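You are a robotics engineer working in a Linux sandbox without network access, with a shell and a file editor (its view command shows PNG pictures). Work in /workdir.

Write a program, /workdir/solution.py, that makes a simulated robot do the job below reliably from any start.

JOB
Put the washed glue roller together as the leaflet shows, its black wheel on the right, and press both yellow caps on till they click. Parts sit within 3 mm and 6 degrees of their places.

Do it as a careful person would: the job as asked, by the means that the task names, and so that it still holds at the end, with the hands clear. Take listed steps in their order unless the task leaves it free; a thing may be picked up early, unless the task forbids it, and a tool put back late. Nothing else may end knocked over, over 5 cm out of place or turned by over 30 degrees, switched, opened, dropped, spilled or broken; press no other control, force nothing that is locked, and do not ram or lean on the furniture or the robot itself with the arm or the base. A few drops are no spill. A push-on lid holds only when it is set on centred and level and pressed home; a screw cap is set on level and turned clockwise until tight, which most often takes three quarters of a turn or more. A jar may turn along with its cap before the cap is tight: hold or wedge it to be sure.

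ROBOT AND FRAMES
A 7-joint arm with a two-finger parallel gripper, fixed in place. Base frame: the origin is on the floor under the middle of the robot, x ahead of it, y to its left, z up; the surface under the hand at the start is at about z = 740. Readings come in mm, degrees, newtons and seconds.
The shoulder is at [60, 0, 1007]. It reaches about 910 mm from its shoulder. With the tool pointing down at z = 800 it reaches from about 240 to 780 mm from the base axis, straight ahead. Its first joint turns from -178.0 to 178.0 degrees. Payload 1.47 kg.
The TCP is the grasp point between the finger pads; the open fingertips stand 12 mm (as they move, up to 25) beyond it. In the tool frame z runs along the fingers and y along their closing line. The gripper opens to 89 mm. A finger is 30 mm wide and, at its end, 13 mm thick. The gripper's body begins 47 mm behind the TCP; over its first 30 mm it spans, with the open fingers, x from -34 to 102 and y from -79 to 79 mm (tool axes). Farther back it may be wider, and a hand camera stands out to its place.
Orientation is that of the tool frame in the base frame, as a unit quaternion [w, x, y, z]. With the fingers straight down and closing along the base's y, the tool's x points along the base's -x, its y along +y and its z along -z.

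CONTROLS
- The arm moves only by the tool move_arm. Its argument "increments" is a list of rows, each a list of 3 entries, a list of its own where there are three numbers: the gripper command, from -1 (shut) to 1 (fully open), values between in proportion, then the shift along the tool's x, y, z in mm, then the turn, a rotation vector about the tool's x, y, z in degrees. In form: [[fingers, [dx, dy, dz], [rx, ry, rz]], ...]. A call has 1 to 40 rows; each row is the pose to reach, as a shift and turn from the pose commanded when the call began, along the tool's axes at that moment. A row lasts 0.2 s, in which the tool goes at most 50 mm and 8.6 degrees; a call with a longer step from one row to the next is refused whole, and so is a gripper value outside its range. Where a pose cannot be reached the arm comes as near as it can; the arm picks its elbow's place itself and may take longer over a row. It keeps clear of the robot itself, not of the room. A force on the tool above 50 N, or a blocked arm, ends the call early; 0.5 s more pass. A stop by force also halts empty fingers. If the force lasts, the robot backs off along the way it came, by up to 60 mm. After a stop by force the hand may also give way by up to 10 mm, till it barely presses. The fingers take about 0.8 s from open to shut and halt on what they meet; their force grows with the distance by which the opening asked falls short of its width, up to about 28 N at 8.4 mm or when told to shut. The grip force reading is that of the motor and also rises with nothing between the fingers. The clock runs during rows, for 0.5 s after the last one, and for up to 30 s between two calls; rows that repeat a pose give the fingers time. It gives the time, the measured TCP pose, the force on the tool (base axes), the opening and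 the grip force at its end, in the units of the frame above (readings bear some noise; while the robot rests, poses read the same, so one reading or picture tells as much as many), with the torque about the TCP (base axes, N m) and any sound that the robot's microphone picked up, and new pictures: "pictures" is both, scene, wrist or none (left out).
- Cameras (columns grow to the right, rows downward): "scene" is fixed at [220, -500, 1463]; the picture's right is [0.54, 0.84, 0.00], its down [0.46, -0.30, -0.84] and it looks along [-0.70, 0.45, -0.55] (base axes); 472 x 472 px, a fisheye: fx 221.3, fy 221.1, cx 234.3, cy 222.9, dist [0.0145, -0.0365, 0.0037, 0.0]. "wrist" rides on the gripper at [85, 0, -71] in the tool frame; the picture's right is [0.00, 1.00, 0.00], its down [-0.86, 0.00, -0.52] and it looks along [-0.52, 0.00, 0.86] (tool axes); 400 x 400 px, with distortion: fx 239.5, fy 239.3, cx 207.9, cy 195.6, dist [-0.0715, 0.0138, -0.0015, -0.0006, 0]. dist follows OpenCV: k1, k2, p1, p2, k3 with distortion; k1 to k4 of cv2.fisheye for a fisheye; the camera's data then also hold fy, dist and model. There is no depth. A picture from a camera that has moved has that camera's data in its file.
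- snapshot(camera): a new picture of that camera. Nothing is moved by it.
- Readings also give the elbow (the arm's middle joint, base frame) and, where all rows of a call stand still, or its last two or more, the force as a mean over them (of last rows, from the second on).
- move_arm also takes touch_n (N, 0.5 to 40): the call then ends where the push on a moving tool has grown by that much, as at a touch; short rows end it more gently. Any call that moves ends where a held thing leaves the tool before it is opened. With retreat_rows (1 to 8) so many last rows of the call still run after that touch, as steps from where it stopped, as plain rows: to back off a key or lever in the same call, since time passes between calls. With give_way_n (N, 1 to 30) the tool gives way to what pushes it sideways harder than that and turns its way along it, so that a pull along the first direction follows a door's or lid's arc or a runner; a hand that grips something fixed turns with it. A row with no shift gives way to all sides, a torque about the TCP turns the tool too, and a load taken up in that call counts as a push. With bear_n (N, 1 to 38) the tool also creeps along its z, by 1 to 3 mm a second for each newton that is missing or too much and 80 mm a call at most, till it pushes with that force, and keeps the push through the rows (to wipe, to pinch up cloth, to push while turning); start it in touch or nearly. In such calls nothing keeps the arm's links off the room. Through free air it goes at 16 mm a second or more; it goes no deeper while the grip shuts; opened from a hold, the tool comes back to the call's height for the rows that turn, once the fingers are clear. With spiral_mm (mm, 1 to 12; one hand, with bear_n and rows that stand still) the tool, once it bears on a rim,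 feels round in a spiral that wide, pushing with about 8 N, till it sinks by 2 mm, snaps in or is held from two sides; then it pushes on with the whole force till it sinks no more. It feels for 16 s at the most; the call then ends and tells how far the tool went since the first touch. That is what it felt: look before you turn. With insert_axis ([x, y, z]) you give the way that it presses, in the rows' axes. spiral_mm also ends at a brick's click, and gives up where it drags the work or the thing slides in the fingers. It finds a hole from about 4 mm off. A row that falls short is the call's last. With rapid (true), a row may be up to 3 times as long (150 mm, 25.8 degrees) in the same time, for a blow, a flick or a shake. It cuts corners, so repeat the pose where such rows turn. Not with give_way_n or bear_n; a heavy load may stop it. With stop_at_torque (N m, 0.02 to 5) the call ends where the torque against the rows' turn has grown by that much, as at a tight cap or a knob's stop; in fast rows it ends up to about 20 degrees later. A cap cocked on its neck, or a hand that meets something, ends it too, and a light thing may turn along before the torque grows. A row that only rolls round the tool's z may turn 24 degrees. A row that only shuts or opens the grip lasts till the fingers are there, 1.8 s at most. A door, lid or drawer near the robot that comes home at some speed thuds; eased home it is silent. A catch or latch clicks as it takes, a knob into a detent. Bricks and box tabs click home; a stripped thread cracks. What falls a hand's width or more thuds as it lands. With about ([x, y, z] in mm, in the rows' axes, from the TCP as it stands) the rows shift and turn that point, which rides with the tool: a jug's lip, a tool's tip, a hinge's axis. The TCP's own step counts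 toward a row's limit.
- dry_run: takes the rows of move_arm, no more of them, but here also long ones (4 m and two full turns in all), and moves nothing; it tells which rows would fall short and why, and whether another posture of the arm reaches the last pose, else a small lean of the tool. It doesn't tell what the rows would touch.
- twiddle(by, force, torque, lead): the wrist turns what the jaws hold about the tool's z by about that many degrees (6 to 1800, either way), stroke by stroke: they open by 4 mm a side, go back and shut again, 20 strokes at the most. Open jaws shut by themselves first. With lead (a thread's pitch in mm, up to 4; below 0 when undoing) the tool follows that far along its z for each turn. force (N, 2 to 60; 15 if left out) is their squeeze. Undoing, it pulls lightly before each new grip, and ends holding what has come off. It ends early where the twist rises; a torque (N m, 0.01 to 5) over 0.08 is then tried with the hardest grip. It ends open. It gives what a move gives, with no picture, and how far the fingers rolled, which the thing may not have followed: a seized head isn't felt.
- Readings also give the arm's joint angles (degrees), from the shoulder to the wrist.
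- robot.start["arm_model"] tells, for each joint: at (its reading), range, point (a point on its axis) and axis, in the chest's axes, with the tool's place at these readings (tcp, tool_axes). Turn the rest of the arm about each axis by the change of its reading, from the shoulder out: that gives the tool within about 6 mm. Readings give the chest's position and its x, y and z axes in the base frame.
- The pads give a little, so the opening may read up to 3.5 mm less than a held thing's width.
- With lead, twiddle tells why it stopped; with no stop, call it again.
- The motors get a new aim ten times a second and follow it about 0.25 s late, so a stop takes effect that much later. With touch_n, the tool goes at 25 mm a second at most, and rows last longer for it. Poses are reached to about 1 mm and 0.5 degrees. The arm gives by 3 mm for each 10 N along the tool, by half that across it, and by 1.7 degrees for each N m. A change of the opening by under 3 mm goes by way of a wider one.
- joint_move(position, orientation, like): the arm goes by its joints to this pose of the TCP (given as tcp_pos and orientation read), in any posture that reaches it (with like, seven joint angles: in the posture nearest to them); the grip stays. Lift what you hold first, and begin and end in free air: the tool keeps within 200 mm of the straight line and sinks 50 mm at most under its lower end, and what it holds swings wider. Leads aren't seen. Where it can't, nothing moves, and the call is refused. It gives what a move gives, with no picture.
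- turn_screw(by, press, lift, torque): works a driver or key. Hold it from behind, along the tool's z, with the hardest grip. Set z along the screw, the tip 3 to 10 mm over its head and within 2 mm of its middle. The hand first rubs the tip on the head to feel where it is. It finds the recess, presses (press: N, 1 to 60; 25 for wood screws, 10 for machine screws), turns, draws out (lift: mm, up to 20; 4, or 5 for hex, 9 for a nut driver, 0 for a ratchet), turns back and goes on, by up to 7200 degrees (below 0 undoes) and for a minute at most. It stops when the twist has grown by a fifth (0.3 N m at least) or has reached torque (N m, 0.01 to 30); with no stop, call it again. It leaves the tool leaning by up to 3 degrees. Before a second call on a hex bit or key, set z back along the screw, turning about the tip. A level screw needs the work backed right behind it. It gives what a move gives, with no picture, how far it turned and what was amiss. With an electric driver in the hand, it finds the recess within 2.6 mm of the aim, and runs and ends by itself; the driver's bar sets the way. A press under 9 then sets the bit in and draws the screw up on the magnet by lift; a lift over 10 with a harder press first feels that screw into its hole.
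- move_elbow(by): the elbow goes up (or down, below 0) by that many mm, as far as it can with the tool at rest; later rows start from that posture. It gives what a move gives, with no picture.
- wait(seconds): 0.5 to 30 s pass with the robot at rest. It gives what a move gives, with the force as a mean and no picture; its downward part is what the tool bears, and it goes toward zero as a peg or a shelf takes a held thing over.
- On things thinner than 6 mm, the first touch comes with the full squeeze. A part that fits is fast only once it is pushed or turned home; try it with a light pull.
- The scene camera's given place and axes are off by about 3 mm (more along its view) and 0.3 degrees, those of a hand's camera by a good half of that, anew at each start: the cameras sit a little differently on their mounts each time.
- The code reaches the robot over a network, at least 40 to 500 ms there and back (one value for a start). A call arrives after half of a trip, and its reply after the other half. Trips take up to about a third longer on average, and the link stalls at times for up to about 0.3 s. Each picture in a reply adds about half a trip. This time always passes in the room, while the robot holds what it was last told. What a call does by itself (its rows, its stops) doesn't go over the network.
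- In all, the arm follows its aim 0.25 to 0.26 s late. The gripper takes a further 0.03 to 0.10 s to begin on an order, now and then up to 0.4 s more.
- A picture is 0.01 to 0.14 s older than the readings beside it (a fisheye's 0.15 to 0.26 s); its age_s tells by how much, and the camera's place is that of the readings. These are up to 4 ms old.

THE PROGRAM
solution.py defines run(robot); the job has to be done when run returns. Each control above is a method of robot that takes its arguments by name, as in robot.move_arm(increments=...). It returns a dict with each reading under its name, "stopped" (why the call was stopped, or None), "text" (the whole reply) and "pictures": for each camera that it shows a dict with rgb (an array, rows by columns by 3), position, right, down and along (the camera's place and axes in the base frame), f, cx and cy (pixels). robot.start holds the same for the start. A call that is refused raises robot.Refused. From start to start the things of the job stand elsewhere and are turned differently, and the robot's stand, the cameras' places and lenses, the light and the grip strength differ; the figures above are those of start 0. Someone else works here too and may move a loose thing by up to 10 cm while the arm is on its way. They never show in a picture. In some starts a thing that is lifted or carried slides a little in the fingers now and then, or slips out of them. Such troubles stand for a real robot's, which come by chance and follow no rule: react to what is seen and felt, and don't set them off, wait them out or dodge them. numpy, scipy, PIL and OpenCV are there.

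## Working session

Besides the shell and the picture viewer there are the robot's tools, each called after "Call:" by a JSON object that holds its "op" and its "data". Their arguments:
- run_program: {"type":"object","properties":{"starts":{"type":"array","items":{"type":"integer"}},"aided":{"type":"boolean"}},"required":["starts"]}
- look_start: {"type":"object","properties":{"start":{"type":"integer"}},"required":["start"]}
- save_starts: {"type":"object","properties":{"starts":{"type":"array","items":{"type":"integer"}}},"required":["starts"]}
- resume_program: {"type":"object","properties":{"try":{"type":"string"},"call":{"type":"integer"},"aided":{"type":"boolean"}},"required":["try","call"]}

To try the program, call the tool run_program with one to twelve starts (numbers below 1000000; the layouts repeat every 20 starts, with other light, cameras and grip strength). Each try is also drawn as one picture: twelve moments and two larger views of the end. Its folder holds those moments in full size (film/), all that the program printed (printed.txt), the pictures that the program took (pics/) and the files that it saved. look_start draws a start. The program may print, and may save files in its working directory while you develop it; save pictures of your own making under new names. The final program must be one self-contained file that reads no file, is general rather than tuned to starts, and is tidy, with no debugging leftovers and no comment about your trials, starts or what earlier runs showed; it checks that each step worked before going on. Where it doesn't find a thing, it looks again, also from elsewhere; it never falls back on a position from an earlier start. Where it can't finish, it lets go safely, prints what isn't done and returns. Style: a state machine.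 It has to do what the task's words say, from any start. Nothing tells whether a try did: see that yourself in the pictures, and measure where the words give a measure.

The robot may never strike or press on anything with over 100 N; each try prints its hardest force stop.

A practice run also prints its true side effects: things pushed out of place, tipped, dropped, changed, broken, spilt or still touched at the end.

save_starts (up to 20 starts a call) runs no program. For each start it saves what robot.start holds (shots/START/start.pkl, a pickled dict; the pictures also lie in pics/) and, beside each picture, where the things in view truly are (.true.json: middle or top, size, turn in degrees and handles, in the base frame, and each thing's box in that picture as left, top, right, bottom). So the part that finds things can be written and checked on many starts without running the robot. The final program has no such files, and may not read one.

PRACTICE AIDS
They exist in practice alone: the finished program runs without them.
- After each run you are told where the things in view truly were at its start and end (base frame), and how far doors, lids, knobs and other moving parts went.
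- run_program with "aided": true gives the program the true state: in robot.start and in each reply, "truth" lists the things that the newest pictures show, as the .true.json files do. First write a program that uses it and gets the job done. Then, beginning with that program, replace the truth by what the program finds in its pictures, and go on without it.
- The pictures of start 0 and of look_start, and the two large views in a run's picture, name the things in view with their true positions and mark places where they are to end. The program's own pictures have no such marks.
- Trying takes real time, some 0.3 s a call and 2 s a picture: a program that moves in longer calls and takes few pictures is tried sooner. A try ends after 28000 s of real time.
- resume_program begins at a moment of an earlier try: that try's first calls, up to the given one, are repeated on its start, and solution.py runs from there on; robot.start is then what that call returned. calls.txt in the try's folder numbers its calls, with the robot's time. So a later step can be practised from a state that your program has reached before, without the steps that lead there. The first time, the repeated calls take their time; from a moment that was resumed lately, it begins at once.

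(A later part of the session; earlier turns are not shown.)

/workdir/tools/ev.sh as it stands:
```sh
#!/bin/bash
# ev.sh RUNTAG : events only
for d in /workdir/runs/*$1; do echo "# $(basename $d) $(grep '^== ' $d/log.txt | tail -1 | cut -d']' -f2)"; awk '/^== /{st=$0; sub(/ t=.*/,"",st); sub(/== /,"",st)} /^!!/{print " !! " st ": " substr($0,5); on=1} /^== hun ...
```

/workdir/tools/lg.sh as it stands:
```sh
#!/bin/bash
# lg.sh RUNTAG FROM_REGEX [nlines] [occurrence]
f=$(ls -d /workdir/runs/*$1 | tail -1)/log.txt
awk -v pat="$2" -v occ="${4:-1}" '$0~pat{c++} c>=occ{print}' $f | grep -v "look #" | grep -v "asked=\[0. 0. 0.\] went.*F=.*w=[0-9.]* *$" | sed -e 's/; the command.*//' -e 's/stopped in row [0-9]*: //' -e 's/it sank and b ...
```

```bash
cd /workdir && tools/lg.sh 022_start30 "inspect #72" 32 | grep -v "fit red"; tools/ev.sh 022_start29 | head -48
```

```text
 inspect #72 [268.5 220.9 782.5] up=[0.47 0. 0.88] sup=0.78 cr=0.71 cl=0.37 TRUE ([271.0, 229.0, 786.0], 142)
== choose_grasp [brass roller] t=635.7 cpu=268
 misfit 91.7 mm 91.0 deg [-10.6 -90.1 -13.6]
 plan w=39.8+20 lean=12/24 drop=27 cost=9.1 staging=False at=[275. 251. 817.] goalup=[0. 0.3 0.9]
== pick [brass roller] t=635.7 cpu=272
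 fit brass [73] moved=[-0.5 0.4 -0.2 -0. -0. -0.1] sup=0.79/194 cr=0.73 cl=0.37
 fit brass [73] moved=[0. -0.4 -1.2 -0. 0.5 -0.1] sup=0.82/194 cr=0.77 cl=0.38
 mv t=649.5 {touch_n: 5} asked=[8.8 1.3 -46.2] went=[9.7 1.8 -47.6] F=[-0.1, 0.8, 0.9] w=60.0 
 fit brass [74] moved=[0.7 0.1 -0.8 0. 0. 0.1] sup=0.82/169 cr=0.66 cl=0.34
 fit brass [74] moved=[-0.1 -0.3 -0.6 -0. 0.2 -0.1] sup=0.84/170 cr=0.69 cl=0.37
 mv t=652.4 {touch_n: 5} asked=[3.7 0.3 -21.] went=[2.9 -1. -19.9] F=[0.5, -0.3, 1.8] w=60.0 
 mv t=657.4 {give_way_n: 3, touch_n: 20} asked=[0. 0. 45.] went=[0.3 1.4 43.9] F=[0.3, 0.6, -2.8] w=40.0 lift=30.5 
 hand #75 SLID [-0.7 0.8 3.9 0.1 -1.9 0.6] sup=0.29 cl=0.09
== carry [brass roller] t=657.4 cpu=273
== insert [brass roller] t=665.0 cpu=273
 hand #76 [-1.8 0.1 0.1 0.1 -0.9 0.5] sup=0.10 cl=0.06
 mv t=668.4 {touch_n: 8} asked=[1.1 2.7 -32.8] went=[0.4 4.3 -22.5] F=[0.7, 0.2, -4.3] w=39.6 lift=67.7 TOUCH
!! Trouble(the hand met something on its way)
== recover [brass roller] t=668.4 cpu=274
 mv t=670.4 {give_way_n: 3, touch_n: 20} asked=[0. 0. 21.2] went=[-0.5 -0.7 21.6] F=[-0.4, 0.3, -3.6] w=39.6 lift=89.2 
== carry [brass roller] t=670.4 cpu=274
== insert [brass roller] t=672.8 cpu=274
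 hand #77 [-0.2 0.2 0.6 0. -0.8 0.3] sup=0.07 cl=0.05
 mv t=676.0 {touch_n: 8} asked=[3.6 1. -32.6] went=[1.6 3.9 -22.6] F=[-0.8, -0.2, -2.8] w=39.6 lift=67.2 TOUCH
!! Trouble(the hand met something on its way)
== recover [brass roller] t=676.0 cpu=275
 mv t=678.1 {give_way_n: 3, touch_n: 20} asked=[-0. 0. 22.2] went=[-0.2 0.4 23.5] F=[0.0, 0.9, -4.0] w=39.6 lift=90.8 
== carry [brass roller] t=678.1 cpu=275
== insert [brass roller] t=680.5 cpu=275
 hand #78 SLID [-3. 0. 0.3 -0.2 0.3 -0.6] sup=0.07 cl=0.05
# 022_start29  t=2106.6 cpu=1859
 WILL DROP {0, 2, 4}
 DROP at row 24/27 [323. 468. 915.]
 search grey -> [298.1 378.6 753.5] up=[-0. -0. -1.] sup=0.45 cr=0.32 cl=0.27 31s
 inspect #17 [300.5 387.7 753.5] up=[0. -0. -1.] sup=0.24 cr=0.16 cl=0.12 TRUE ([325, 471, 811], 46)
 search grey -> [524.9 464.7 767.7] up=[0. 1. -0.] sup=0.48 cr=0.34 cl=0.23 31s
 inspect #22 [528.3 473.5 775.2] up=[-0.12 0.99 -0.01] sup=0.25 cr=0.19 cl=0.15 TRUE ([325, 471, 811], 46)
 search_askew grey -> [384.7 684. 864.1] up=[-0.37 0.87 -0.32] sup=0.95 cr=0.84 cl=0.60 75s
 inspect #24 [379.9 679.2 864.1] up=[-0.37 0.87 -0.33] sup=0.37 cr=0.32 cl=0.21 TRUE ([325, 471, 811], 46)
 !! hunt [trough]: ('it is not where it was')
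 search red -> [335.1 460.1 739.9] up=[-0. -0. 1.] sup=0.87 cr=0.67 cl=0.50 7s
 search yellow -> [245.1 670.1 749.7] up=[0. 0. 1.] sup=0.91 cr=0.78 cl=0.57 1s
 search yellow -> [186.8 513. 749.8] up=[0. -0. 1.] sup=0.87 cr=0.59 cl=0.57 1s
 search beech -> [79.5 649. 744.8] up=[0. 0. 1.] sup=0.89 cr=0.85 cl=0.65 1s
 search grey -> [342.6 310.2 754.] up=[0. 0. 1.] sup=0.33 cr=0.30 cl=0.15 9s
 search grey -> [370.1 349.8 803.6] up=[-1. -0. -0.] sup=0.72 cr=0.58 cl=0.47 9s
 inspect #35 [374.7 348.7 819.5] up=[-1. 0.02 0.03] sup=0.31 cr=0.17 cl=0.18 TRUE ([325, 471, 811], 46)
 search grey -> [326.7 353.1 753.5] up=[-0. 0. -1.] sup=0.61 cr=0.42 cl=0.33 36s
 inspect #37 [340.9 344.1 754.7] up=[-0.01 0.03 -1.] sup=0.56 cr=0.50 cl=0.30 TRUE ([325, 471, 811], 46)
 search grey -> [398.2 606. 767.7] up=[-0. 1. -0.] sup=0.48 cr=0.43 cl=0.22 27s
 inspect #42 [419.6 610. 769.3] up=[-0. 0.99 -0.13] sup=0.54 cr=0.44 cl=0.29 TRUE ([325, 471, 811], 46)
 search_askew grey -> None 81s
 plan w=56+20 lean=37/53 drop=0 cost=52.6 staging=True at=[389. 329. 777.] goalup=[-1. 0. 0.]
 !! pick [trough]: ('it is not where it was')
 inspect #46 [348.4 348.3 754.7] up=[-0.01 0.03 -1.] sup=0.49 cr=0.25 cl=0.25 TRUE ([325, 471, 811], 46)
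 search grey -> [326.2 353.9 753.5] up=[0. -0. -1.] sup=0.46 cr=0.33 cl=0.26 34s
 inspect #48 [332.5 352.1 753.5] up=[0. -0. -1.] sup=0.44 cr=0.33 cl=0.25 TRUE ([325, 471, 811], 46)
 search grey -> [399.7 590.4 767.7] up=[0. 1. -0.] sup=0.58 cr=0.50 cl=0.30 32s
 inspect #53 [390.9 600.3 778.7] up=[-0.14 0.97 -0.2] sup=0.26 cr=0.24 cl=0.14 TRUE ([325, 471, 811], 46)
 search_askew grey -> [552.9 427.5 764.6] up=[-0.3 0.74 0.6] sup=0.71 cr=0.53 cl=0.42 166s
 inspect #55 [565. 436.8 779.8] up=[-0.14 0.91 0.39] sup=0.32 cr=0.20 cl=0.19 TRUE ([325, 471, 811], 46)
 !! hunt [trough]: ('it is not where it was')
 search red -> [335.4 460. 739.9] up=[-0. 0. 1.] sup=0.83 cr=0.59 cl=0.49 5s
 search yellow -> [246.3 670.8 749.8] up=[0. -0. 1.] sup=0.80 cr=0.62 cl=0.50 1s
 search yellow -> [187.9 513.7 749.7] up=[0. -0. 1.] sup=0.91 cr=0.60 cl=0.57 1s
 search beech -> [80.1 649.9 744.7] up=[-0. -0. 1.] sup=0.99 cr=0.96 cl=0.69 1s
 search grey -> [385.9 560.6 754.] up=[0. 0. 1.] sup=0.27 cr=0.26 cl=0.15 7s
 search grey -> [662.5 385.7 803.6] up=[-1. 0. -0.] sup=0.55 cr=0.50 cl=0.31 25s
 inspect #67 [667.3 392.2 806.5] up=[-0.99 0.07 -0.13] sup=0.22 cr=0.19 cl=0.12 TRUE ([325, 471, 811], 46)
 search grey -> [718.2 424.3 767.7] up=[0. 1. 0.] sup=0.49 cr=0.45 cl=0.30 29s
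 inspect #69 [716.5 428.9 767.7] up=[-0. 1. 0.] sup=0.42 cr=0.39 cl=0.24 TRUE ([325, 471, 811], 46)
 search grey -> [936. 130.2 753.5] up=[0. -0. -1.] sup=0.81 cr=0.71 cl=0.41 7s
 inspect #74 [935.4 135.1 782.5] up=[0.44 0.08 -0.89] sup=0.56 cr=0.49 cl=0.31 TRUE ([325, 471, 811], 46)
 search_askew grey -> [912.5 415.8 860.4] up=[0.76 0.12 0.64] sup=0.81 cr=0.75 cl=0.27 71s
 !! hunt [trough]: ('there is no place to look from')
 inspect #76 [674.2 393.6 805.4] up=[-0.99 0.02 -0.16] sup=0.21 cr=0.18 cl=0.11 TRUE ([325, 471, 811], 46)
 search grey -> [571.4 443.5 803.6] up=[-1. 0. -0.] sup=0.31 cr=0.26 cl=0.16 19s
 inspect #78 [579.3 454.2 805.8] up=[-0.99 -0.03 -0.14] sup=0.60 cr=0.43 cl=0.34 TRUE ([325, 471, 811], 46)
```

```bash
cd /workdir && ls && wc -l src/*.py && ls tools && cat tools/mk.sh && cat src/10_geometry.py src/20_shapes.py
```

```text
out
pics
runs
shots
solution.py
src
src_v2
src_v3
start0
tools
   96 src/10_geometry.py
  378 src/20_shapes.py
  249 src/30_vision.py
  245 src/40_search.py
  208 src/45_plan.py
  103 src/50_arm.py
  517 src/60_job.py
 1796 total
base.py
col0.py
dev.py
drop.py
ed.py
edge0.py
ev.sh
ex1.py
ex10.py
ex2.py
ex3.py
ex4.py
ex5.py
ex6.py
ex7.py
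ex8.py
ex9.py
exlib.py
fitframe.py
fitframe2.py
fitparts.py
lg.sh
micro.py
mk.sh
mont.py
none.py
off.py
ortho0.py
show.py
stats.py
sv.py
t1.py
t10.py
t11.py
t12.py
t13.py
t14.py
t15.py
t16.py
t17.py
t18.py
t19.py
t2.py
t20.py
t21.py
t22.py
t23.py
t24.py
t25.py
t26.py
t27.py
t28.py
t29.py
t3.py
t30.py
t31.py
t4.py
t5.py
t6.py
t7.py
t8.py
t9.py
tab.py
vis0.py
#!/bin/bash
# mk.sh none | mk.sh drop "(0,1,2)" share
cd /workdir; (cat src/[1-8]*.py tools/dev.py; echo "DROP_STEPS=${2:-()}; DROP_SHARE=${3:-1}"; cat tools/$1.py) > solution.py; python3 -c "import solution"
"""Assemble the glue roller: trough, wiper, brass roller, rubber roller, two caps, shelf.

Every part is found by fitting its known outline to wrist-camera pictures, gripped where the
hand is clear of all that is known, aimed by sight against the frame and seated by feel.
Lengths are in mm, angles in degrees, forces in N; poses are 4 x 4 matrices in the base frame.
"""
import collections
import functools
import itertools
import re

import cv2
import numpy as np
from scipy.linalg import block_diag
from scipy.spatial.transform import Rotation

TABLE = 740.0
SHOULDER = np.array([60.0, 0.0, 1007.0])
X, Y, Z = np.eye(3)


# ---------------------------------------------------------------- poses

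def pose(position=(0, 0, 0), axes=None):
    result = np.eye(4)
    result[:3, 3] = position
    if axes is not None:
        result[:3, :3] = axes
    return result


def shift(x=0.0, y=0.0, z=0.0):
    return pose((x, y, z))


def turn(x=0.0, y=0.0, z=0.0):
    return pose(axes=Rotation.from_rotvec([x, y, z], degrees=True).as_matrix())


def twist(six):
    """The pose of a shift (first three) and a rotation vector (last three)."""
    return shift(*six[:3]) @ turn(*six[3:])


def untwist(p):
    return np.r_[p[:3, 3], Rotation.from_matrix(p[:3, :3]).as_rotvec(degrees=True)]


def inverse(p):
    return pose(-p[:3, :3].T @ p[:3, 3], p[:3, :3].T)


def apply(p, points):
    return np.asarray(points, float) @ p[:3, :3].T + p[:3, 3]


def blend(a, b, share):
    return a @ twist(share * untwist(inverse(a) @ b))


def norm(v):
    return np.linalg.norm(v, axis=-1)


def unit(v):
    return v / np.maximum(norm(v), 1e-9)[..., None]


def wrap(angle):
    return (angle + 180.0) % 360.0 - 180.0


def heading(v):
    return float(np.degrees(np.arctan2(v[1], v[0])))


def direction(angle):
    return np.array([np.cos(np.radians(angle)), np.sin(np.radians(angle)), 0.0])


def azimuth(position):
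    return heading(np.asarray(position) - SHOULDER)


def hand(position, yaw, lean=(0, 0, 0)):
    """The tool pointing down with its x at the heading yaw, then leant by a rotation vector."""
    return shift(*position) @ turn(*lean) @ turn(z=yaw) @ turn(x=180)


def yaw_and_lean(tool):
    along = tool[:3, 2]
    axis = np.cross(-Z, along)
    lean = unit(axis) * np.degrees(np.arctan2(norm(axis), -along[2]))
    return heading((turn(*-lean) @ tool)[:3, 0]), lean


# ---------------------------------------------------------------- shapes

# A way to grip a shape: the fingers close along one of its axes, on faces that are so wide apart,
# at one of the anchors. Their tips sink below the anchor; the faces rise above it.
Grip = collections.namedtuple("Grip", "axis width anchors sinks rise cost")


class Shape:
    """A solid of boxes and of rods along its axes, with the edges that a camera can see."""

    def __init__(self, colour=None, rests=(), twins=()):
        self.colour = colour
        self.rests = rests                      # how it may lie on a level floor, the usual way first
        self.regrips = (0,) * len(rests)        # how many more grips it takes from each of these
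        self.twins = [np.eye(4), *twins]        # turns that leave it looking the same
        self.lookalikes = []                    # turns that leave its outline much the same
        self.grips = []
        self.rolls = False
        self.low, self.high = np.zeros((0, 3)), np.zeros((0, 3))
        self.rods, self.round_sides, self.coloured_rods = [], [], []
        self.points, self.tangents = np.zeros((0, 3)), np.zeros((0, 3))
        self.patches = np.zeros((0, 3))         # points of its surface that have its colour
        self.black_patches = np.zeros((0, 3))

    def shell(self):
        return self.skin(7.0)

    def bounds(self):
        return self.skin(6.0).min(0), self.skin(6.0).max(0)

    def radius(self):
        return float(norm(self.skin(30.0)).max())

    def box(self, a, b):
        self.low = np.vstack([self.low, np.minimum(a, b)])
        self.high = np.vstack([self.high, np.maximum(a, b)])

    def rod(self, centre, axis, a, b, radius, outlined=True, coloured=False):
        self.rods.append((np.array(centre, float), axis, min(a, b), max(a, b), radius))
        if coloured:
            self.coloured_rods.append(self.rods[-1])
        if outlined:
            self.round_sides.append(self.rods[-1])

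    def edge(self, a, b, spacing=3.0, trim=1.2):
        a, b = np.array(a, float), np.array(b, float)
        length = norm(b - a)
        trim = min(trim, 0.4 * length)
        count = max(1, round((length - 2 * trim) / spacing))
        steps = trim + (length - 2 * trim) * (np.arange(count) + 0.5) / count
        self.points = np.vstack([self.points, a + steps[:, None] * unit(b - a)])
        self.tangents = np.vstack([self.tangents, np.tile(unit(b - a), (count, 1))])

    def loop(self, corners, z, **style):
        for a, b in zip(corners, corners[1:] + corners[:1]):
            self.edge((*a, z), (*b, z), **style)

    def rectangle(self, a, b, z, **style):
        self.loop([(-a, -b), (a, -b), (a, b), (-a, b)], z, **style)

    def ring(self, centre, axis, radius, count, arc=(0, 360)):
        angles = np.radians(np.linspace(*arc, count, endpoint=False))[:, None]
        u, v = np.eye(3)[(axis + 1) % 3], np.eye(3)[(axis + 2) % 3]
        self.points = np.vstack([self.points, centre + radius * (np.cos(angles) * u + np.sin(angles) * v)])
        self.tangents = np.vstack([self.tangents, np.cos(angles) * v - np.sin(angles) * u])

    def paint(self, xs, ys, zs):
        self.patches = np.vstack([self.patches, list(itertools.product(xs, ys, zs))])

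    def outline(self, eye):
        """Points and tangents of all edges, with the rods' sides as seen from the eye."""
        points, tangents = [self.points], [self.tangents]
        for centre, axis, a, b, radius in self.round_sides:
            along = np.eye(3)[axis]
            toward = (eye - centre) * (1 - along)
            share = min(radius / norm(toward), 0.99)
            steps = np.arange(a + 1, b - 0.7, min(3.0, (b - a) / 8))[:, None] * along
            for side in (1, -1):
                out = share * unit(toward) + side * np.sqrt(1 - share ** 2) * np.cross(along, unit(toward))
                points.append(centre + radius * out + steps)
                tangents.append(np.tile(along, (len(steps), 1)))
        return np.vstack(points), np.vstack(tangents)

    def hides(self, eye, points, grow=-0.3, coloured=False):
        """Which points lie behind the solid (or its coloured part), grown by so much, as seen from the eye."""
        rays = points - eye
        rays = np.where(np.abs(rays) < 1e-9, 1e-9, rays)
        a = (self.low - grow - eye)[:, None] / rays
        b = (self.high + grow - eye)[:, None] / rays
        enter, leave = np.minimum(a, b).max(2), np.maximum(a, b).min(2)
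        hidden = ((enter < leave) & (enter < 1) & (leave > 0)).any(0)
        for centre, axis, low, high, radius in self.coloured_rods if coloured else self.rods:
            across = [i for i in range(3) if i != axis]
            start, flat = (eye - centre)[across], rays[:, across]
            square, half = (flat ** 2).sum(1), flat @ start
            reach = half ** 2 - square * (start @ start - (radius + grow) ** 2)
            root = np.sqrt(np.maximum(reach, 0))
            a, b = (low - grow - eye[axis]) / rays[:, axis], (high + grow - eye[axis]) / rays[:, axis]
            enter = np.maximum((-half - root) / square, np.minimum(a, b))
            leave = np.minimum((-half + root) / square, np.maximum(a, b))
            hidden |= (reach > 0) & (enter < leave) & (enter < 1) & (leave > 0)
        return hidden

    def clearance(self, points, limit):
        """How near the nearest of the points comes to the solid (below 0 inside), up to a limit."""
        def outside(excess):
            return (norm(np.maximum(excess, 0)) + np.minimum(excess.max(-1), 0)).min()

        points = points[((points > self.bounds[0] - limit) & (points < self.bounds[1] + limit)).all(1)]
        if not len(points):
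            return limit
        near = ((points.max(0) > self.low - limit) & (points.min(0) < self.high + limit)).all(1)
        gaps = [outside(np.maximum(low - points, points - high)) for low, high in zip(self.low[near], self.high[near])]
        for centre, axis, low, high, radius in self.rods:
            radial = norm((points - centre) * (1 - np.eye(3)[axis])) - radius
            gaps.append(outside(np.c_[radial, np.maximum(low - points[:, axis], points[:, axis] - high)]))
        return min(gaps + [limit])

    def skin(self, spacing):
        """Points all over the surface."""
        def steps(a, b):
            return np.linspace(a, b, int(np.ceil((b - a) / spacing)) + 1)

        points = []
        for low, high in zip(self.low, self.high):
            grid = np.stack(np.meshgrid(*map(steps, low, high)), -1).reshape(-1, 3)
            points.append(grid[((grid == low) | (grid == high)).any(1)])
        for centre, axis, low, high, radius in self.rods:
            angles = steps(0, 2 * np.pi * radius)[1:, None] / radius
            e = np.roll(np.eye(3), -axis, axis=0)
            circle = centre + radius * (np.cos(angles) * e[1] + np.sin(angles) * e[2])
            points += [circle + h * e[0] for h in steps(low, high)]
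        return np.vstack(points)


def frame_shape():
    """Origin on the table between the axle slots; x to the right, the posts toward -y."""
    s = Shape("red", [shift()])
    s.box((-89.7, -81.8, 0), (89.7, 54.4, 10.3))
    s.box((-86, -78, 0), (86, 50.5, 12))
    for z in (10.3, 4.0):
        s.loop([(-89.7, -81.8), (89.7, -81.8), (89.7, 54.4), (-89.7, 54.4)], z, trim=4, spacing=4)
    s.paint((-84, -55, -20, 20, 55, 84), (-75, -42, -15, 15, 46), (12,))
    for side in (1, -1):
        inner, middle, outer = 66.1 * side, 72.0 * side, 78.0 * side
        s.box((inner, -23.9, 0), (outer, -4.6, 105.9))
        s.box((inner, -23.9, 0), (outer, 22.6, 52))
        s.box((inner, -23.9, 0), (outer, 37.9, 48))
        s.box((inner, 4.6, 0), (outer, 22.6, 105.9))
        s.box((inner, 26.4, 0), (outer, 37.9, 105.9))
        s.box((middle, 4.6, 0), (outer, 37.9, 105.9))
        s.box((-50, 29.3 * side, 0), (50, 32.7 * side, 18))
        s.loop([(inner, -23.9), (outer, -23.9), (outer, -4.6), (inner, -4.6)], 105.9, spacing=2)
        s.loop([(inner, 4.6), (outer, 4.6), (outer, 37.9), (inner, 37.9), (inner, 26.4),
                (middle, 26.4), (middle, 22.6), (inner, 22.6)], 105.9, spacing=2)
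        for x in (inner, outer):
            for y, z in ((-23.9, 12), (37.9, 12), (-4.6, 52), (4.6, 52)):
                s.edge((x, y, z), (x, y, 105.9), spacing=4)
        for y in (22.6, 26.4):
            s.edge((inner, y, 48), (inner, y, 105.9), spacing=4)
        s.edge((inner, -23.9, 12), (inner, 37.9, 12), spacing=4)
        s.paint((inner, outer), (-14, 13, 32), (40, 70, 98))
        s.rod((40 * side, -56, 0), 2, 12, 65.6, 6.8, coloured=True)
        s.rod((40 * side, -56, 0), 2, 65.6, 75.0, 3.5, outlined=False)
        s.ring((40 * side, -56, 65.6), 2, 6.8, 16)
    return s


def trough_shape():
    s = Shape("grey", [shift(z=14), shift(z=13.5) @ turn(x=180), shift(z=27.7) @ turn(x=90),
                       shift(z=63.6) @ turn(y=90)], [turn(z=180)])
    s.regrips, s.lookalikes = (0, 2, 2, 1), [turn(x=180)]
    s.box((-63.6, -27.7, -14), (63.6, 27.7, -11))
    for side in (1, -1):
        s.box((-63.6, 25.3 * side, -14), (63.6, 27.7 * side, 13.5))
        s.box((61.2 * side, -27.7, -14), (63.6 * side, 27.7, 13.5))
    s.grips = [Grip(1, 56, [(x, 0, 0) for x in (0, -18, 18, -46, 46)], (4, 0), 13, 0),
               Grip(2, 28, [(x, y, 0) for x in (0, -46, 46) for y in (14, -14)], (4,), 13, 2)]
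    for x, y, radius in ((63.6, 27.7, 6.9), (61.2, 25.3, 4.5)):
        for side in (1, -1):
            s.edge((-56.7, y * side, 13.5), (56.7, y * side, 13.5), spacing=4)
            s.edge((x * side, -20.8, 13.5), (x * side, 20.8, 13.5), spacing=2)
        for angle, corner in zip(range(0, 360, 90), ((1, 1), (-1, 1), (-1, -1), (1, -1))):
            s.ring((56.7 * corner[0], 20.8 * corner[1], 13.5), 2, radius, 5, (angle + 9, angle + 99))
    s.rectangle(63.6, 27.7, -12, trim=7, spacing=4)
    s.paint((-50, -25, 0, 25, 50), (-26.5, 26.5), (13.5,))
    s.paint((-50, -25, 0, 25, 50), (-14, 0, 14), (-14, -11))
    s.paint((-50, -25, 0, 25, 50), (-27.7, 27.7), (0,))
    return s


def wiper_shape():
    s = Shape("blue", [shift(z=1.5) @ turn(x=angle) @ shift(z=25) for angle in (90, 0, 25, 48, 68)], [turn(z=180)])
    s.regrips = (0,) + (np.inf,) * 4
    s.box((-71.2, -1.5, -26), (71.2, 1.5, -3.6))
    s.box((-15.9, -1.5, -26), (15.9, 1.5, 26))
    s.grips = [Grip(0, 32, [(0, 0, 10)], (10, 7, 4), 13, 0), Grip(1, 3, [(0, 0, 13)], (10, 13, 6), 13, 5),
               Grip(0, 32, [(0, 0, 8)], (1.2,), 1.5, 6),
               Grip(2, 52, [(0, 0, 0)], (1.2,), 1.5, 7), Grip(2, 22.4, [(x, 0, -14.8) for x in (36, -36, 55, -55)], (1.2,), 1.5, 8)]
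    for y in (1.5, -1.5):
        s.edge((-71.2, y, -26), (71.2, y, -26))
        s.edge((-13, y, 26), (13, y, 26), spacing=2)
        for side in (1, -1):
            s.edge((71.2 * side, y, -26), (71.2 * side, y, -3.6), spacing=1.5)
            s.edge((71.2 * side, y, -3.6), (15.9 * side, y, -3.6))
            s.edge((15.9 * side, y, -3.6), (15.9 * side, y, 23), spacing=2)
    for side, z in itertools.product((1, -1), (-26, -3.6)):
        s.edge((71.2 * side, -1.5, z), (71.2 * side, 1.5, z), spacing=0.4, trim=0.9)
    s.paint((-64, -54, -30, -20, -8, 8, 20, 30, 54, 64), (-1.5, 1.5), (-18, -10))
    s.paint((-9, 0, 9), (-1.5, 1.5), (2, 11, 19))
    return s


def roller_shape(colour, radius, in_forks, wheel):
    """Origin in the middle of the barrel, x along the axle toward the wheel, if it has one."""
    s = Shape(colour, [shift(z=radius + 0.3), shift(z=in_forks)], [] if wheel else [turn(z=180)])
    s.rolls, s.regrips = True, (0, np.inf)
    s.grips = [Grip(1, 2 * radius, [(x, 0, 0) for x in (10 * wheel, 24, -20, 36, -35)], (8, 6, 4), 1, 0)]
    centre = (0, 0, 0)
    s.rod(centre, 0, -53.2, 53.2, radius, coloured=True)
    s.rod(centre, 0, -81.6, 86 if wheel else 81.6, 3.95, outlined=False)
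    for side in (1, -1):
        s.rod(centre, 0, 53.2 * side, 60 * side, 3.95)
        s.rod(centre, 0, 64.5 * side, 81.6 * side, 3.95)
        s.rod(centre, 0, 60 * side, 63.8 * side, 6.2, outlined=False)
        s.ring((53.1 * side, 0, 0), 0, radius - 0.25, 40)
        s.ring((53.3 * side, 0, 0), 0, 4.0, 12)
        s.ring((60 * side, 0, 0), 0, 6.0, 12)
        if side < 0 or not wheel:
            s.ring((81.5 * side, 0, 0), 0, 3.8, 10)
    if wheel:
        s.rod(centre, 0, 86.1, 99.6, 20.7)
        s.ring((86.1, 0, 0), 0, 20.5, 32)
        s.ring((99.6, 0, 0), 0, 20.5, 32)
        s.black_patches = np.array([(93, *20.7 * direction(angle)[:2]) for angle in range(0, 360, 15)])
    for angle in range(0, 360, 30):
        y, z, _ = radius * direction(angle)
        s.paint((-45, -27, -9, 9, 27, 45), (y,), (z,))
    return s


def cap_shape():
    """The channel runs along y and opens toward -z."""
    s = Shape("yellow", [shift(z=9.8), shift(z=9.4) @ turn(x=180), shift(z=9.6) @ turn(y=90),
                         shift(z=13.7) @ turn(x=90)], [turn(z=180)])
    s.regrips, s.lookalikes = (0, 2, 1, 1), [turn(y=angle) for angle in (90, 180, 270)]
    s.box((-9.6, -13.7, -2), (9.6, 13.7, 9.4))
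    s.grips = [Grip(0, 20, [(0, 0, 0)], (4, 7, 1), 10, 0), Grip(1, 28, [(0, 0, 0), (0, 0, 5)], (4, 7, 1), 10, 3),
               Grip(2, 20, [(0, 0, 0)], (4, 7, 1), 10, 5)]
    s.rectangle(9.6, 13.7, 9.4, spacing=1.5, trim=2)
    for side in (1, -1):
        s.box((6.5 * side, -13.7, -9.8), (9.6 * side, 13.7, 0))
        for x in (6.5, 9.6):
            s.edge((x * side, -13.7, -9.8), (x * side, 13.7, -9.8), spacing=1.5)
        s.edge((-6.5, 13.7 * side, -2), (6.5, 13.7 * side, -2), spacing=1.5)
        for y in (13.7, -13.7):
            s.edge((9.6 * side, y, -9.8), (9.6 * side, y, 9.4), spacing=1.5)
            s.edge((6.5 * side, y, -9.8), (6.5 * side, y, -2), spacing=1.5)
            s.edge((6.5 * side, y, -9.8), (9.6 * side, y, -9.8), spacing=1.5)
    s.paint((-6, 0, 6), (-10, 0, 10), (9.4,))
    s.paint((-4, 4), (-10, 0, 10), (-2,))
    s.paint((-9.6, 9.6), (-10, 0, 10), (-6, 0, 6))
    s.paint((-6, 0, 6), (-13.7, 13.7), (1, 6))
    return s


def shelf_shape():
    s = Shape("beech", [shift(z=4.8), shift(z=23.9) @ turn(x=90)], [turn(z=180), turn(x=180), turn(y=180)])
    s.regrips = (0, np.inf)
    s.box((-56, -23.9, -4.7), (56, 23.9, 4.7))
    s.grips = [Grip(1, 48, [(0, 0, 0), (-12, 0, 0), (12, 0, 0)], (2.8,), 4.7, 0), Grip(2, 10, [(0, 10, 0), (0, -10, 0)], (4,), 13, 2)]
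    for z in (4.7, -4.7):
        s.rectangle(56, 23.9, z, spacing=2.5, trim=2)
        for x in (40, -40):
            s.ring((x, 0, z), 2, 4.1, 16)
    s.paint((-51, -28, -10, 10, 28, 51), (-18, 0, 18), (-4.7, 4.7))
    return s


def rack_shape():
    """Origin on the table under the rubber roller's forks; the wiper's pegs lie toward +y."""
    s = Shape("oak", [shift()])
    s.box((-74, -120, 0), (74, 108, 8))
    for z in (8, 1):
        s.loop([(-74, -120), (74, -120), (74, 108), (-74, 108)], z, spacing=5, trim=3)
    s.paint((-60, -20, 20, 60), (-112, -45, -28, 28, 50, 98), (8,))
    for side, flank in itertools.product((1, -1), (1, -1)):
        for y, axle in ((0, 34), (-80, 38)):
            s.box((65 * side, y, 0), (70.5 * side, y + 12.2 * flank, axle - 4))
            s.box((65 * side, y + 5 * flank, 0), (70.5 * side, y + 12.2 * flank, axle + 7))
            s.loop([(65 * side, y + 5 * flank), (70.5 * side, y + 5 * flank),
                    (70.5 * side, y + 12.2 * flank), (65 * side, y + 12.2 * flank)], axle + 7)
        s.box((42.5 * side, 74 + 2.3 * flank, 0), (47.5 * side, 74 + 10 * flank, 22))
        s.loop([(42.5 * side, 74 + 2.3 * flank), (47.5 * side, 74 + 2.3 * flank),
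                (47.5 * side, 74 + 10 * flank), (42.5 * side, 74 + 10 * flank)], 22)
    return s


def leaflet_shape():
    """A tent of card. Origin at the foot of the printed face, z up that face, y into the tent."""
    s = Shape("white", [turn(x=-30)])
    for depth, height in ((3, 299), (40, 295), (80, 252), (120, 204), (168, 155)):
        s.box((-210, 0, 0.5 * (depth - 40) * (depth > 40)), (210, depth, height))
    corners = [(-210, 0, 1), (210, 0, 1), (210, 0, 298), (-210, 0, 298)]
    for a, b in zip(corners, corners[1:] + corners[:1]):
        s.edge(a, b, spacing=10)
    s.paint((-190, -85, -55, 55, 85, 190), (0,), (25, 70, 110, 170, 220, 285))
    return s


def reach_of_tips(opening):
    """How far the fingertips stand beyond the TCP."""
    return float(np.interp(opening, (0, 25, 44, 58, 71, 89), (25, 25, 23.7, 21, 17.8, 12.2)))


@functools.cache
def gripper_shape(opening, as_seen=False):
    """The hand in the tool frame: all that may collide, or only what hides things from its camera."""
    s = Shape()
    gap, tip = opening / 2, reach_of_tips(opening)
    for side in (1, -1):
        s.box((-15, gap * side, tip - 45), (15, (gap + (9 if as_seen else 13)) * side, tip))
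        s.box((-15, gap * side, tip - 45), (15, (gap + 13) * side, tip - 16))
        s.box((-18, gap * side, tip - 54), (18, (gap + 23) * side, tip - 39))
        s.box((-18, gap * side, -77), (18, max(gap + 35, 50) * side, tip - 52))
    if not as_seen:
        s.box((-37, -58, -77), (105, 58, -44))
        s.box((-43, -58, -130), (111, 58, -77))
        s.box((-55, -55, -300), (55, 55, -130))
    return s


FRAME, RACK, LEAFLET = frame_shape(), rack_shape(), leaflet_shape()
TROUGH, WIPER, CAP, SHELF = trough_shape(), wiper_shape(), cap_shape(), shelf_shape()
BRASS, RUBBER = roller_shape("brass", 19.9, 30, wheel=True), roller_shape("black", 11.9, 26, wheel=False)


class Thing:
    """A shape at a pose. Its slack tells how far a fit may shift and turn it, along its slack axes."""
    ON_TABLE = (30, 30, 0.3, 0.08, 0.08, 20)
    FREE = (30, 30, 30, 20, 20, 20)

    def __init__(self, shape, at, slack=ON_TABLE, slack_axes=np.eye(3)):
        self.shape, self.pose = shape, at
        self.slack, self.slack_axes = slack, slack_axes
        self.support = 0.0      # share of its visible edges that the last fit found
        self.clarity = 0.0      # the same, faint edges counting for less
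        self.seen = 0           # how many edge points were in view
        self.credit = 0.0       # how sure it is to be there

    @property
    def position(self):
        return self.pose[:3, 3]

    @property
    def evidence(self):
        """How much more of its edges the pictures show than they would by chance."""
        return self.seen * (self.clarity - 0.2)

    @property
    def sure(self):
        return self.support > (0.6 if self.shape.rolls else 0.68) and self.credit > 0.38

    def move(self, six):
        """Shift it and turn it about its origin, in the base frame's axes."""
        self.pose = pose(self.position + six[:3], (turn(*six[3:]) @ self.pose)[:3, :3])

    def hides(self, eye, points, grow):
        rays = unit(points - eye)
        near = norm(np.cross(self.position - eye, rays)) < self.shape.radius + 2
        hidden = np.zeros(len(points), bool)
        if near.any():
            back = inverse(self.pose)
            hidden[near] = self.shape.hides(apply(back, eye), apply(back, points[near]), grow)
        return hidden
```

```bash
cd /workdir && cat src/30_vision.py
```

```text
# ---------------------------------------------------------------- seeing

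CAMERA_IN_TOOL = shift(85.3, 0, -70.8) @ turn(y=-31.2) @ turn(z=90)
COLOURS = {     # hue and its spread, range of saturation, range of brightness
    "red": ((2, 13), (0.24, 2), (0.12, 9)),
    "yellow": ((46, 11), (0.5, 2), (0.35, 9)),
    "brass": ((46, 12), (0.45, 2), (0.12, 9)),
    "beech": ((34, 9), (0.22, 0.62), (0.6, 9)),
    "oak": ((26, 9), (0.27, 0.7), (0.5, 9)),
    "blue": ((222, 35), (0.15, 2), (0.12, 9)),
    "black": ((0, 200), (-1, 0.33), (-1, 0.68)),
    "grey": ((0, 200), (-1, 0.2), (0.5, 9)),
    "white": ((0, 200), (-1, 0.22), (1.28, 9)),
    "table": ((0, 200), (-1, 0.11), (0.5, 9)),
}

# Edge points in the base frame and as pixels, their normals in the picture, and on which side of
# them (1 or -1) the thing's colour lies where they are on its outline against the background.
Edges = collections.namedtuple("Edges", "points pixels normals sides")


class View:
    """A wrist picture with the pose of the camera that took it."""

    def __init__(self, picture, tcp_position, opening, mount, load=None):
        self.data = picture
        self.smooth = cv2.GaussianBlur(picture["rgb"].astype(np.float32), (0, 0), 0.6)
        axes = Rotation.from_matrix(np.c_[picture["right"], picture["down"], picture["along"]]).as_matrix()
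        self.tool = pose(picture["position"], axes) @ inverse(CAMERA_IN_TOOL)
        self.tool[:3, 3] = (self.tool[:3, 3] + tcp_position) / 2
        self.mount = mount      # shared estimate of how the camera really sits on the hand
        self.jitter = np.zeros(6)
        self.riders = [Thing(gripper_shape(round(opening), as_seen=True), np.eye(4))] + [load] * bool(load)
        self.maps = {}

    @property
    def camera(self):
        return self.tool @ twist(self.jitter) @ CAMERA_IN_TOOL @ twist(self.mount)

    def project(self, points):
        local = apply(inverse(self.camera), points)
        return np.stack(self.lens(local[..., 0], local[..., 1], local[..., 2]), -1)

    def lens(self, right, down, along):
        k1, k2, p1, p2, k3 = map(float, self.data["dist"])
        along = np.maximum(along, 1.0)
        x, y = np.clip(right / along, -1.5, 1.5), np.clip(down / along, -1.5, 1.5)
        r = x * x + y * y
        gain = 1 + r * (k1 + r * (k2 + r * k3)) + 2 * (p1 * y + p2 * x)
        return (self.data["f"] * (x * gain + p2 * r) + self.data["cx"],
                self.data["fy"] * (y * gain + p1 * r) + self.data["cy"])

    def rays(self, pixels):
        d = self.data
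        matrix = np.array([[d["f"], 0, d["cx"]], [0, d["fy"], d["cy"]], [0, 0, 1.0]])
        flat = cv2.undistortPoints(np.reshape(pixels, (-1, 1, 2)).astype(float), matrix, np.array(d["dist"], float))
        return np.c_[flat[:, 0], np.ones(len(flat))] @ self.camera[:3, :3].T

    def spots(self, points, moves=np.eye(4)[None]):
        """For each move and each point, the index of its pixel in a flattened image."""
        height, width = self.smooth.shape[:2]
        local = (inverse(self.camera) @ moves)[:, :3].transpose(1, 0, 2).astype(np.float32)
        columns, rows = self.lens(*(local @ np.c_[points, np.ones(len(points))].T.astype(np.float32)))
        return (np.clip(rows + 0.5, 0, height - 1).astype(np.int32) * width
                + np.clip(columns + 0.5, 0, width - 1).astype(np.int32))

    def open_field(self):
        """1 where the picture shows the room, 0 on its border and on the hand."""
        height, width = self.smooth.shape[:2]
        pixels = np.stack(np.meshgrid(np.arange(2, width, 4), np.arange(2, height, 4)), -1).reshape(-1, 2)
        field = self.shows(self.camera[:3, 3] + 400 * self.rays(pixels), pixels).reshape(height // 4, width // 4)
        return cv2.resize(field.astype(np.float32), (width, height), interpolation=cv2.INTER_NEAREST)

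    def hsv(self):
        """Hue, saturation and brightness, with the grey of the table as the measure."""
        rgb = self.smooth.reshape(-1, 3)
        top = rgb.max(1)
        grey = rgb[(np.ptp(rgb, axis=1) < 0.17 * top) & (top > 65) & (top < 250)]
        grey = np.vstack([grey, np.full((300, 3), 130.0)])
        warmth = grey[:, 0] / grey[:, 2]
        grey = grey[warmth <= np.percentile(warmth, 45)]
        tint = np.median(grey / grey.mean(1, keepdims=True), 0) * np.percentile(grey.mean(1), 45)
        return cv2.cvtColor((self.smooth / tint).astype(np.float32), cv2.COLOR_RGB2HSV)

    def likeness(self, colour):
        """How well each pixel has that colour, from 0 to 1."""
        def within(value, low, high, soft):
            return np.clip(np.minimum(value - low, high - value) / soft + 0.5, 0, 1)

        if colour not in self.maps:
            (hue, spread), saturation, brightness = COLOURS[colour]
            h, s, v = np.moveaxis(self.hsv, 2, 0)
            self.maps[colour] = (within(wrap(h - hue), -spread, spread, 4) * within(s, *saturation, 0.08)
                                 * within(v, *brightness, 0.15) * self.open_field).astype(np.float32)
        return self.maps[colour]

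    def edginess(self, reach):
        """For eight directions, how clear a colour step lies within so many pixels."""
        if reach not in self.maps:
            dx, dy = (cv2.Sobel(self.smooth, cv2.CV_32F, *order, scale=1 / 8) for order in ((1, 0), (0, 1)))
            slopes = [norm(dx * n[0] + dy * n[1]) for n in map(direction, np.arange(8) * 22.5)]
            layers = []
            for k, slope in enumerate(slopes):
                step = np.maximum(slope - 1.5 * slopes[k - 4] - 1, 0).astype(np.float32)
                step = step / (step + 5) * cv2.erode(self.open_field, np.ones((5, 5)))
                discs = [cv2.getStructuringElement(cv2.MORPH_ELLIPSE, (2 * r + 1,) * 2) for r in (reach, reach // 2)]
                layers.append(sum(cv2.dilate(step, disc) for disc in discs) / 2)
            self.maps[reach] = np.array(layers)
        return self.maps[reach]

    def shows(self, points, pixels, others=()):
        """Which points lie in the picture, clear of the hand and of the other things."""
        height, width = self.smooth.shape[:2]
        clear = ((pixels > 4) & (pixels < (width - 5, 0.865 * height))).all(1)
        eye = self.camera[:3, 3]
        for rider in self.riders:
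            clear &= ~Thing(rider.shape, self.tool @ twist(self.jitter) @ rider.pose).hides(eye, points, 1.2)
        for other in others:
            clear &= ~other.hides(eye, points, 0.4)
        return clear

    def edges_of(self, thing, others=()):
        """The points of the thing's edges that are in sight."""
        camera, back = self.camera, inverse(thing.pose)
        eye = apply(back, camera[:3, 3])
        local, tangents = thing.shape.outline(eye)
        keep = ~thing.shape.hides(eye, local)
        points, ahead = apply(thing.pose, local[keep]), apply(thing.pose, (local + 0.2 * tangents)[keep])
        pixels = self.project(points)
        along = self.project(ahead) - pixels
        keep = self.shows(points, pixels, others) & (norm(along) > 10 / norm(points - camera[:3, 3]))
        points, pixels, normals = points[keep], pixels[keep], unit(along[keep])[:, ::-1] * (1, -1)
        ends = (apply(back, points + aside * normals @ camera[:3, :2].T) for aside in (1.2, -1.2))
        plus, minus = (thing.shape.hides(eye, eye + 4 * (end - eye), 0, coloured=True) for end in ends)
        return Edges(points, pixels, normals, 1.0 * plus - minus)

    def gradients(self, edges):
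        """How many pixels each edge point goes along its normal for a mm along x, y and z."""
        return np.stack([((self.project(edges.points + 0.01 * e) - edges.pixels) * edges.normals).sum(1) / 0.01
                         for e in (X, Y, Z)], 1)

    def steps_across(self, edges, colour, span):
        """Offsets along the edges' normals, the colour step at each, and how well its sides suit the edge."""
        offsets = np.arange(-span - 2, span + 2.01, 0.5)

        def profile(image, aside):
            spots = edges.pixels + aside * edges.normals[:, ::-1] * (-1, 1)
            spots = spots[:, None] + offsets[:, None] * edges.normals[:, None]
            return cv2.remap(image, spots.astype(np.float32), None, cv2.INTER_CUBIC, borderMode=cv2.BORDER_REPLICATE)

        rgb = sum(profile(self.smooth, aside) for aside in (-1, 0, 1)) / 3
        tint = np.clip(profile(self.likeness(colour), 0), 0, 1)
        plus, minus, sides = tint[:, 8:], tint[:, :-8], edges.sides[:, None]
        inside, outside = np.where(sides > 0, plus, minus), np.where(sides > 0, minus, plus)
        suiting = np.where(sides == 0, 0.7, (0.3 + 0.7 * inside) * (1 - 0.3 * outside))
        return offsets[4:-4], norm(rgb[:, 5:-3] - rgb[:, 3:-5]), suiting

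    def nearest_edges(self, edges, colour, span):
        """Along each normal, the offset to the likeliest colour step, its strength and how well it suits."""
        offsets, slope, suiting = self.steps_across(edges, colour, span + 0.5)
        inner, offsets, suiting = slope[:, 1:-1], offsets[1:-1], suiting[:, 1:-1]
        peaks = (inner >= slope[:, :-2]) & (inner > slope[:, 2:])
        merit = peaks * np.minimum(inner, 20 + 0.3 * inner) * suiting * np.exp(-(offsets / span) ** 2)
        best, rows = merit.argmax(1), np.arange(len(merit))
        a, b, c = (slope[rows, best + k] for k in range(3))
        found = merit.max(1) > 0
        return offsets[best] + found * 0.25 * (a - c) / np.minimum(a - 2 * b + c, -1e-6), found * b, suiting[rows, best]


def levers(gradients, arms):
    return np.c_[gradients, np.radians(np.cross(arms, gradients))]


SCATTER = np.random.default_rng(0).uniform(-1, 1, (4000, 6)).astype(np.float32)


def align(thing, views, others, span):
    """Of many poses within the thing's slack and so many pixels, take the one whose edges fit best."""
    axes = block_diag(thing.slack_axes, thing.slack_axes)
    rows, merits = [np.zeros((0, 6))], []
    for view in views:
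        edges = view.edges_of(thing, others)
        if len(edges.points) > 2:
            _, slope, suiting = view.steps_across(edges, thing.shape.colour, span + 3)
            peaks = slope * (slope >= cv2.dilate(slope, np.ones((1, 3))))
            merits.append(suiting * peaks ** 2 / (peaks ** 2 + 60))
            rows.append(levers(view.gradients(edges), edges.points - thing.position) @ axes)
    if not merits:
        return
    rows, merits = np.vstack(rows), np.vstack(merits)
    limits = np.minimum(2 * np.array(thing.slack), span / np.maximum(np.percentile(np.abs(rows), 97, axis=0), 1e-6))
    rows, width = (2 * rows * limits).astype(np.float32), merits.shape[1]
    best = np.zeros((1, 6), np.float32)
    for spread, blur in ((1, 3), (0.35, 2), (0.15, 1.5), (0.06, 1.5)):
        field = np.max([np.roll(merits, k, 1) * np.exp(-0.5 * (k / blur) ** 2) for k in range(-6, 7)], 0)
        field[:, :3] = field[:, -3:] = 0
        tries = np.vstack([best, best[np.arange(len(SCATTER)) % len(best)] + spread * SCATTER])
        columns = np.clip(tries @ rows.T + width / 2, 0, width - 1).astype(np.int32)
        scores = field.take(columns + width * np.arange(len(rows), dtype=np.int32)).mean(1)
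        scores *= 1 - 0.01 * ((tries * limits / thing.slack) ** 2).sum(1)
        best = tries[np.argsort(-scores)[:int(1 + 60 * spread)]]
    thing.move(axes @ (best[0] * limits))


def fit(things, views, others=(), spans=(2.5, 2, 1.5, 1.5), calibrate=False, first=None):
    """Move the things until their edges lie on those of the pictures, within their slack from the first poses.

    With several views each one's pose may give by its reading noise; with calibrate, the
    camera's mount is estimated too.
    """
    first = first or [thing.pose for thing in things]
    jitter = (0.45, 0.45, 0.45, 0.07, 0.07, 0.07) if len(views) > 1 else (1e-3,) * 6
    mount = (2, 2, 2, 0.25, 0.25, 0.25) if calibrate else (1e-3,) * 6
    stiffness = 1 / np.concatenate([t.slack for t in things] + [jitter] * len(views) + [mount]).astype(float) ** 2
    axes = block_diag(*[t.slack_axes for t in things for _ in range(2)], np.eye(6 * len(views) + 6))
    prior = axes * stiffness @ axes.T
    for span in spans:
        moved = [np.r_[t.position - p[:3, 3], untwist(t.pose @ inverse(p))[3:]] for t, p in zip(things, first)]
        state = np.concatenate(moved + [v.jitter * (len(views) > 1) for v in views] + [views[0].mount * calibrate])
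        normal, pull = prior.copy(), -prior @ state
        for i, thing in enumerate(things):
            found = clear = thing.seen = 0
            for j, view in enumerate(views):
                edges = view.edges_of(thing, [t for t in (*things, *others) if t is not thing])
                if len(edges.points) < 3:
                    continue
                offsets, strength, suiting = view.nearest_edges(edges, thing.shape.colour, span)
                weights = suiting * np.clip((strength - 2.5) / 10, 0, 1) / (1 + (offsets / (0.35 * span)) ** 2) ** 2
                found += np.sum(np.clip((strength - 2) / 4, 0, 1) * (np.abs(offsets) < 0.9))
                clear += np.sum(suiting * strength / (strength + 10) * np.exp(-offsets ** 2))
                thing.seen += len(offsets)
                gradients = view.gradients(edges)
                rows = np.zeros((len(offsets), len(prior)))
                rows[:, 6 * i:6 * i + 6] = levers(gradients, edges.points - thing.position)
                for column, seat in ((6 * (len(things) + j), view.tool), (len(prior) - 6, view.camera)):
                    rows[:, column:column + 6] = -levers(gradients @ seat[:3, :3], apply(inverse(seat), edges.points))
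                normal += rows.T @ (rows * weights[:, None])
                pull += rows.T @ (weights * offsets)
            thing.support, thing.clarity = found / max(thing.seen, 1), clear / max(thing.seen, 1)
        steps = np.linalg.solve(normal, pull).reshape(-1, 6)
        for thing, step in zip(things, steps):
            thing.move(step)
        if len(views) > 1:
            for view, step in zip(views, steps[len(things):]):
                view.jitter = view.jitter + step
        if calibrate:
            views[0].mount += steps[-1]
```

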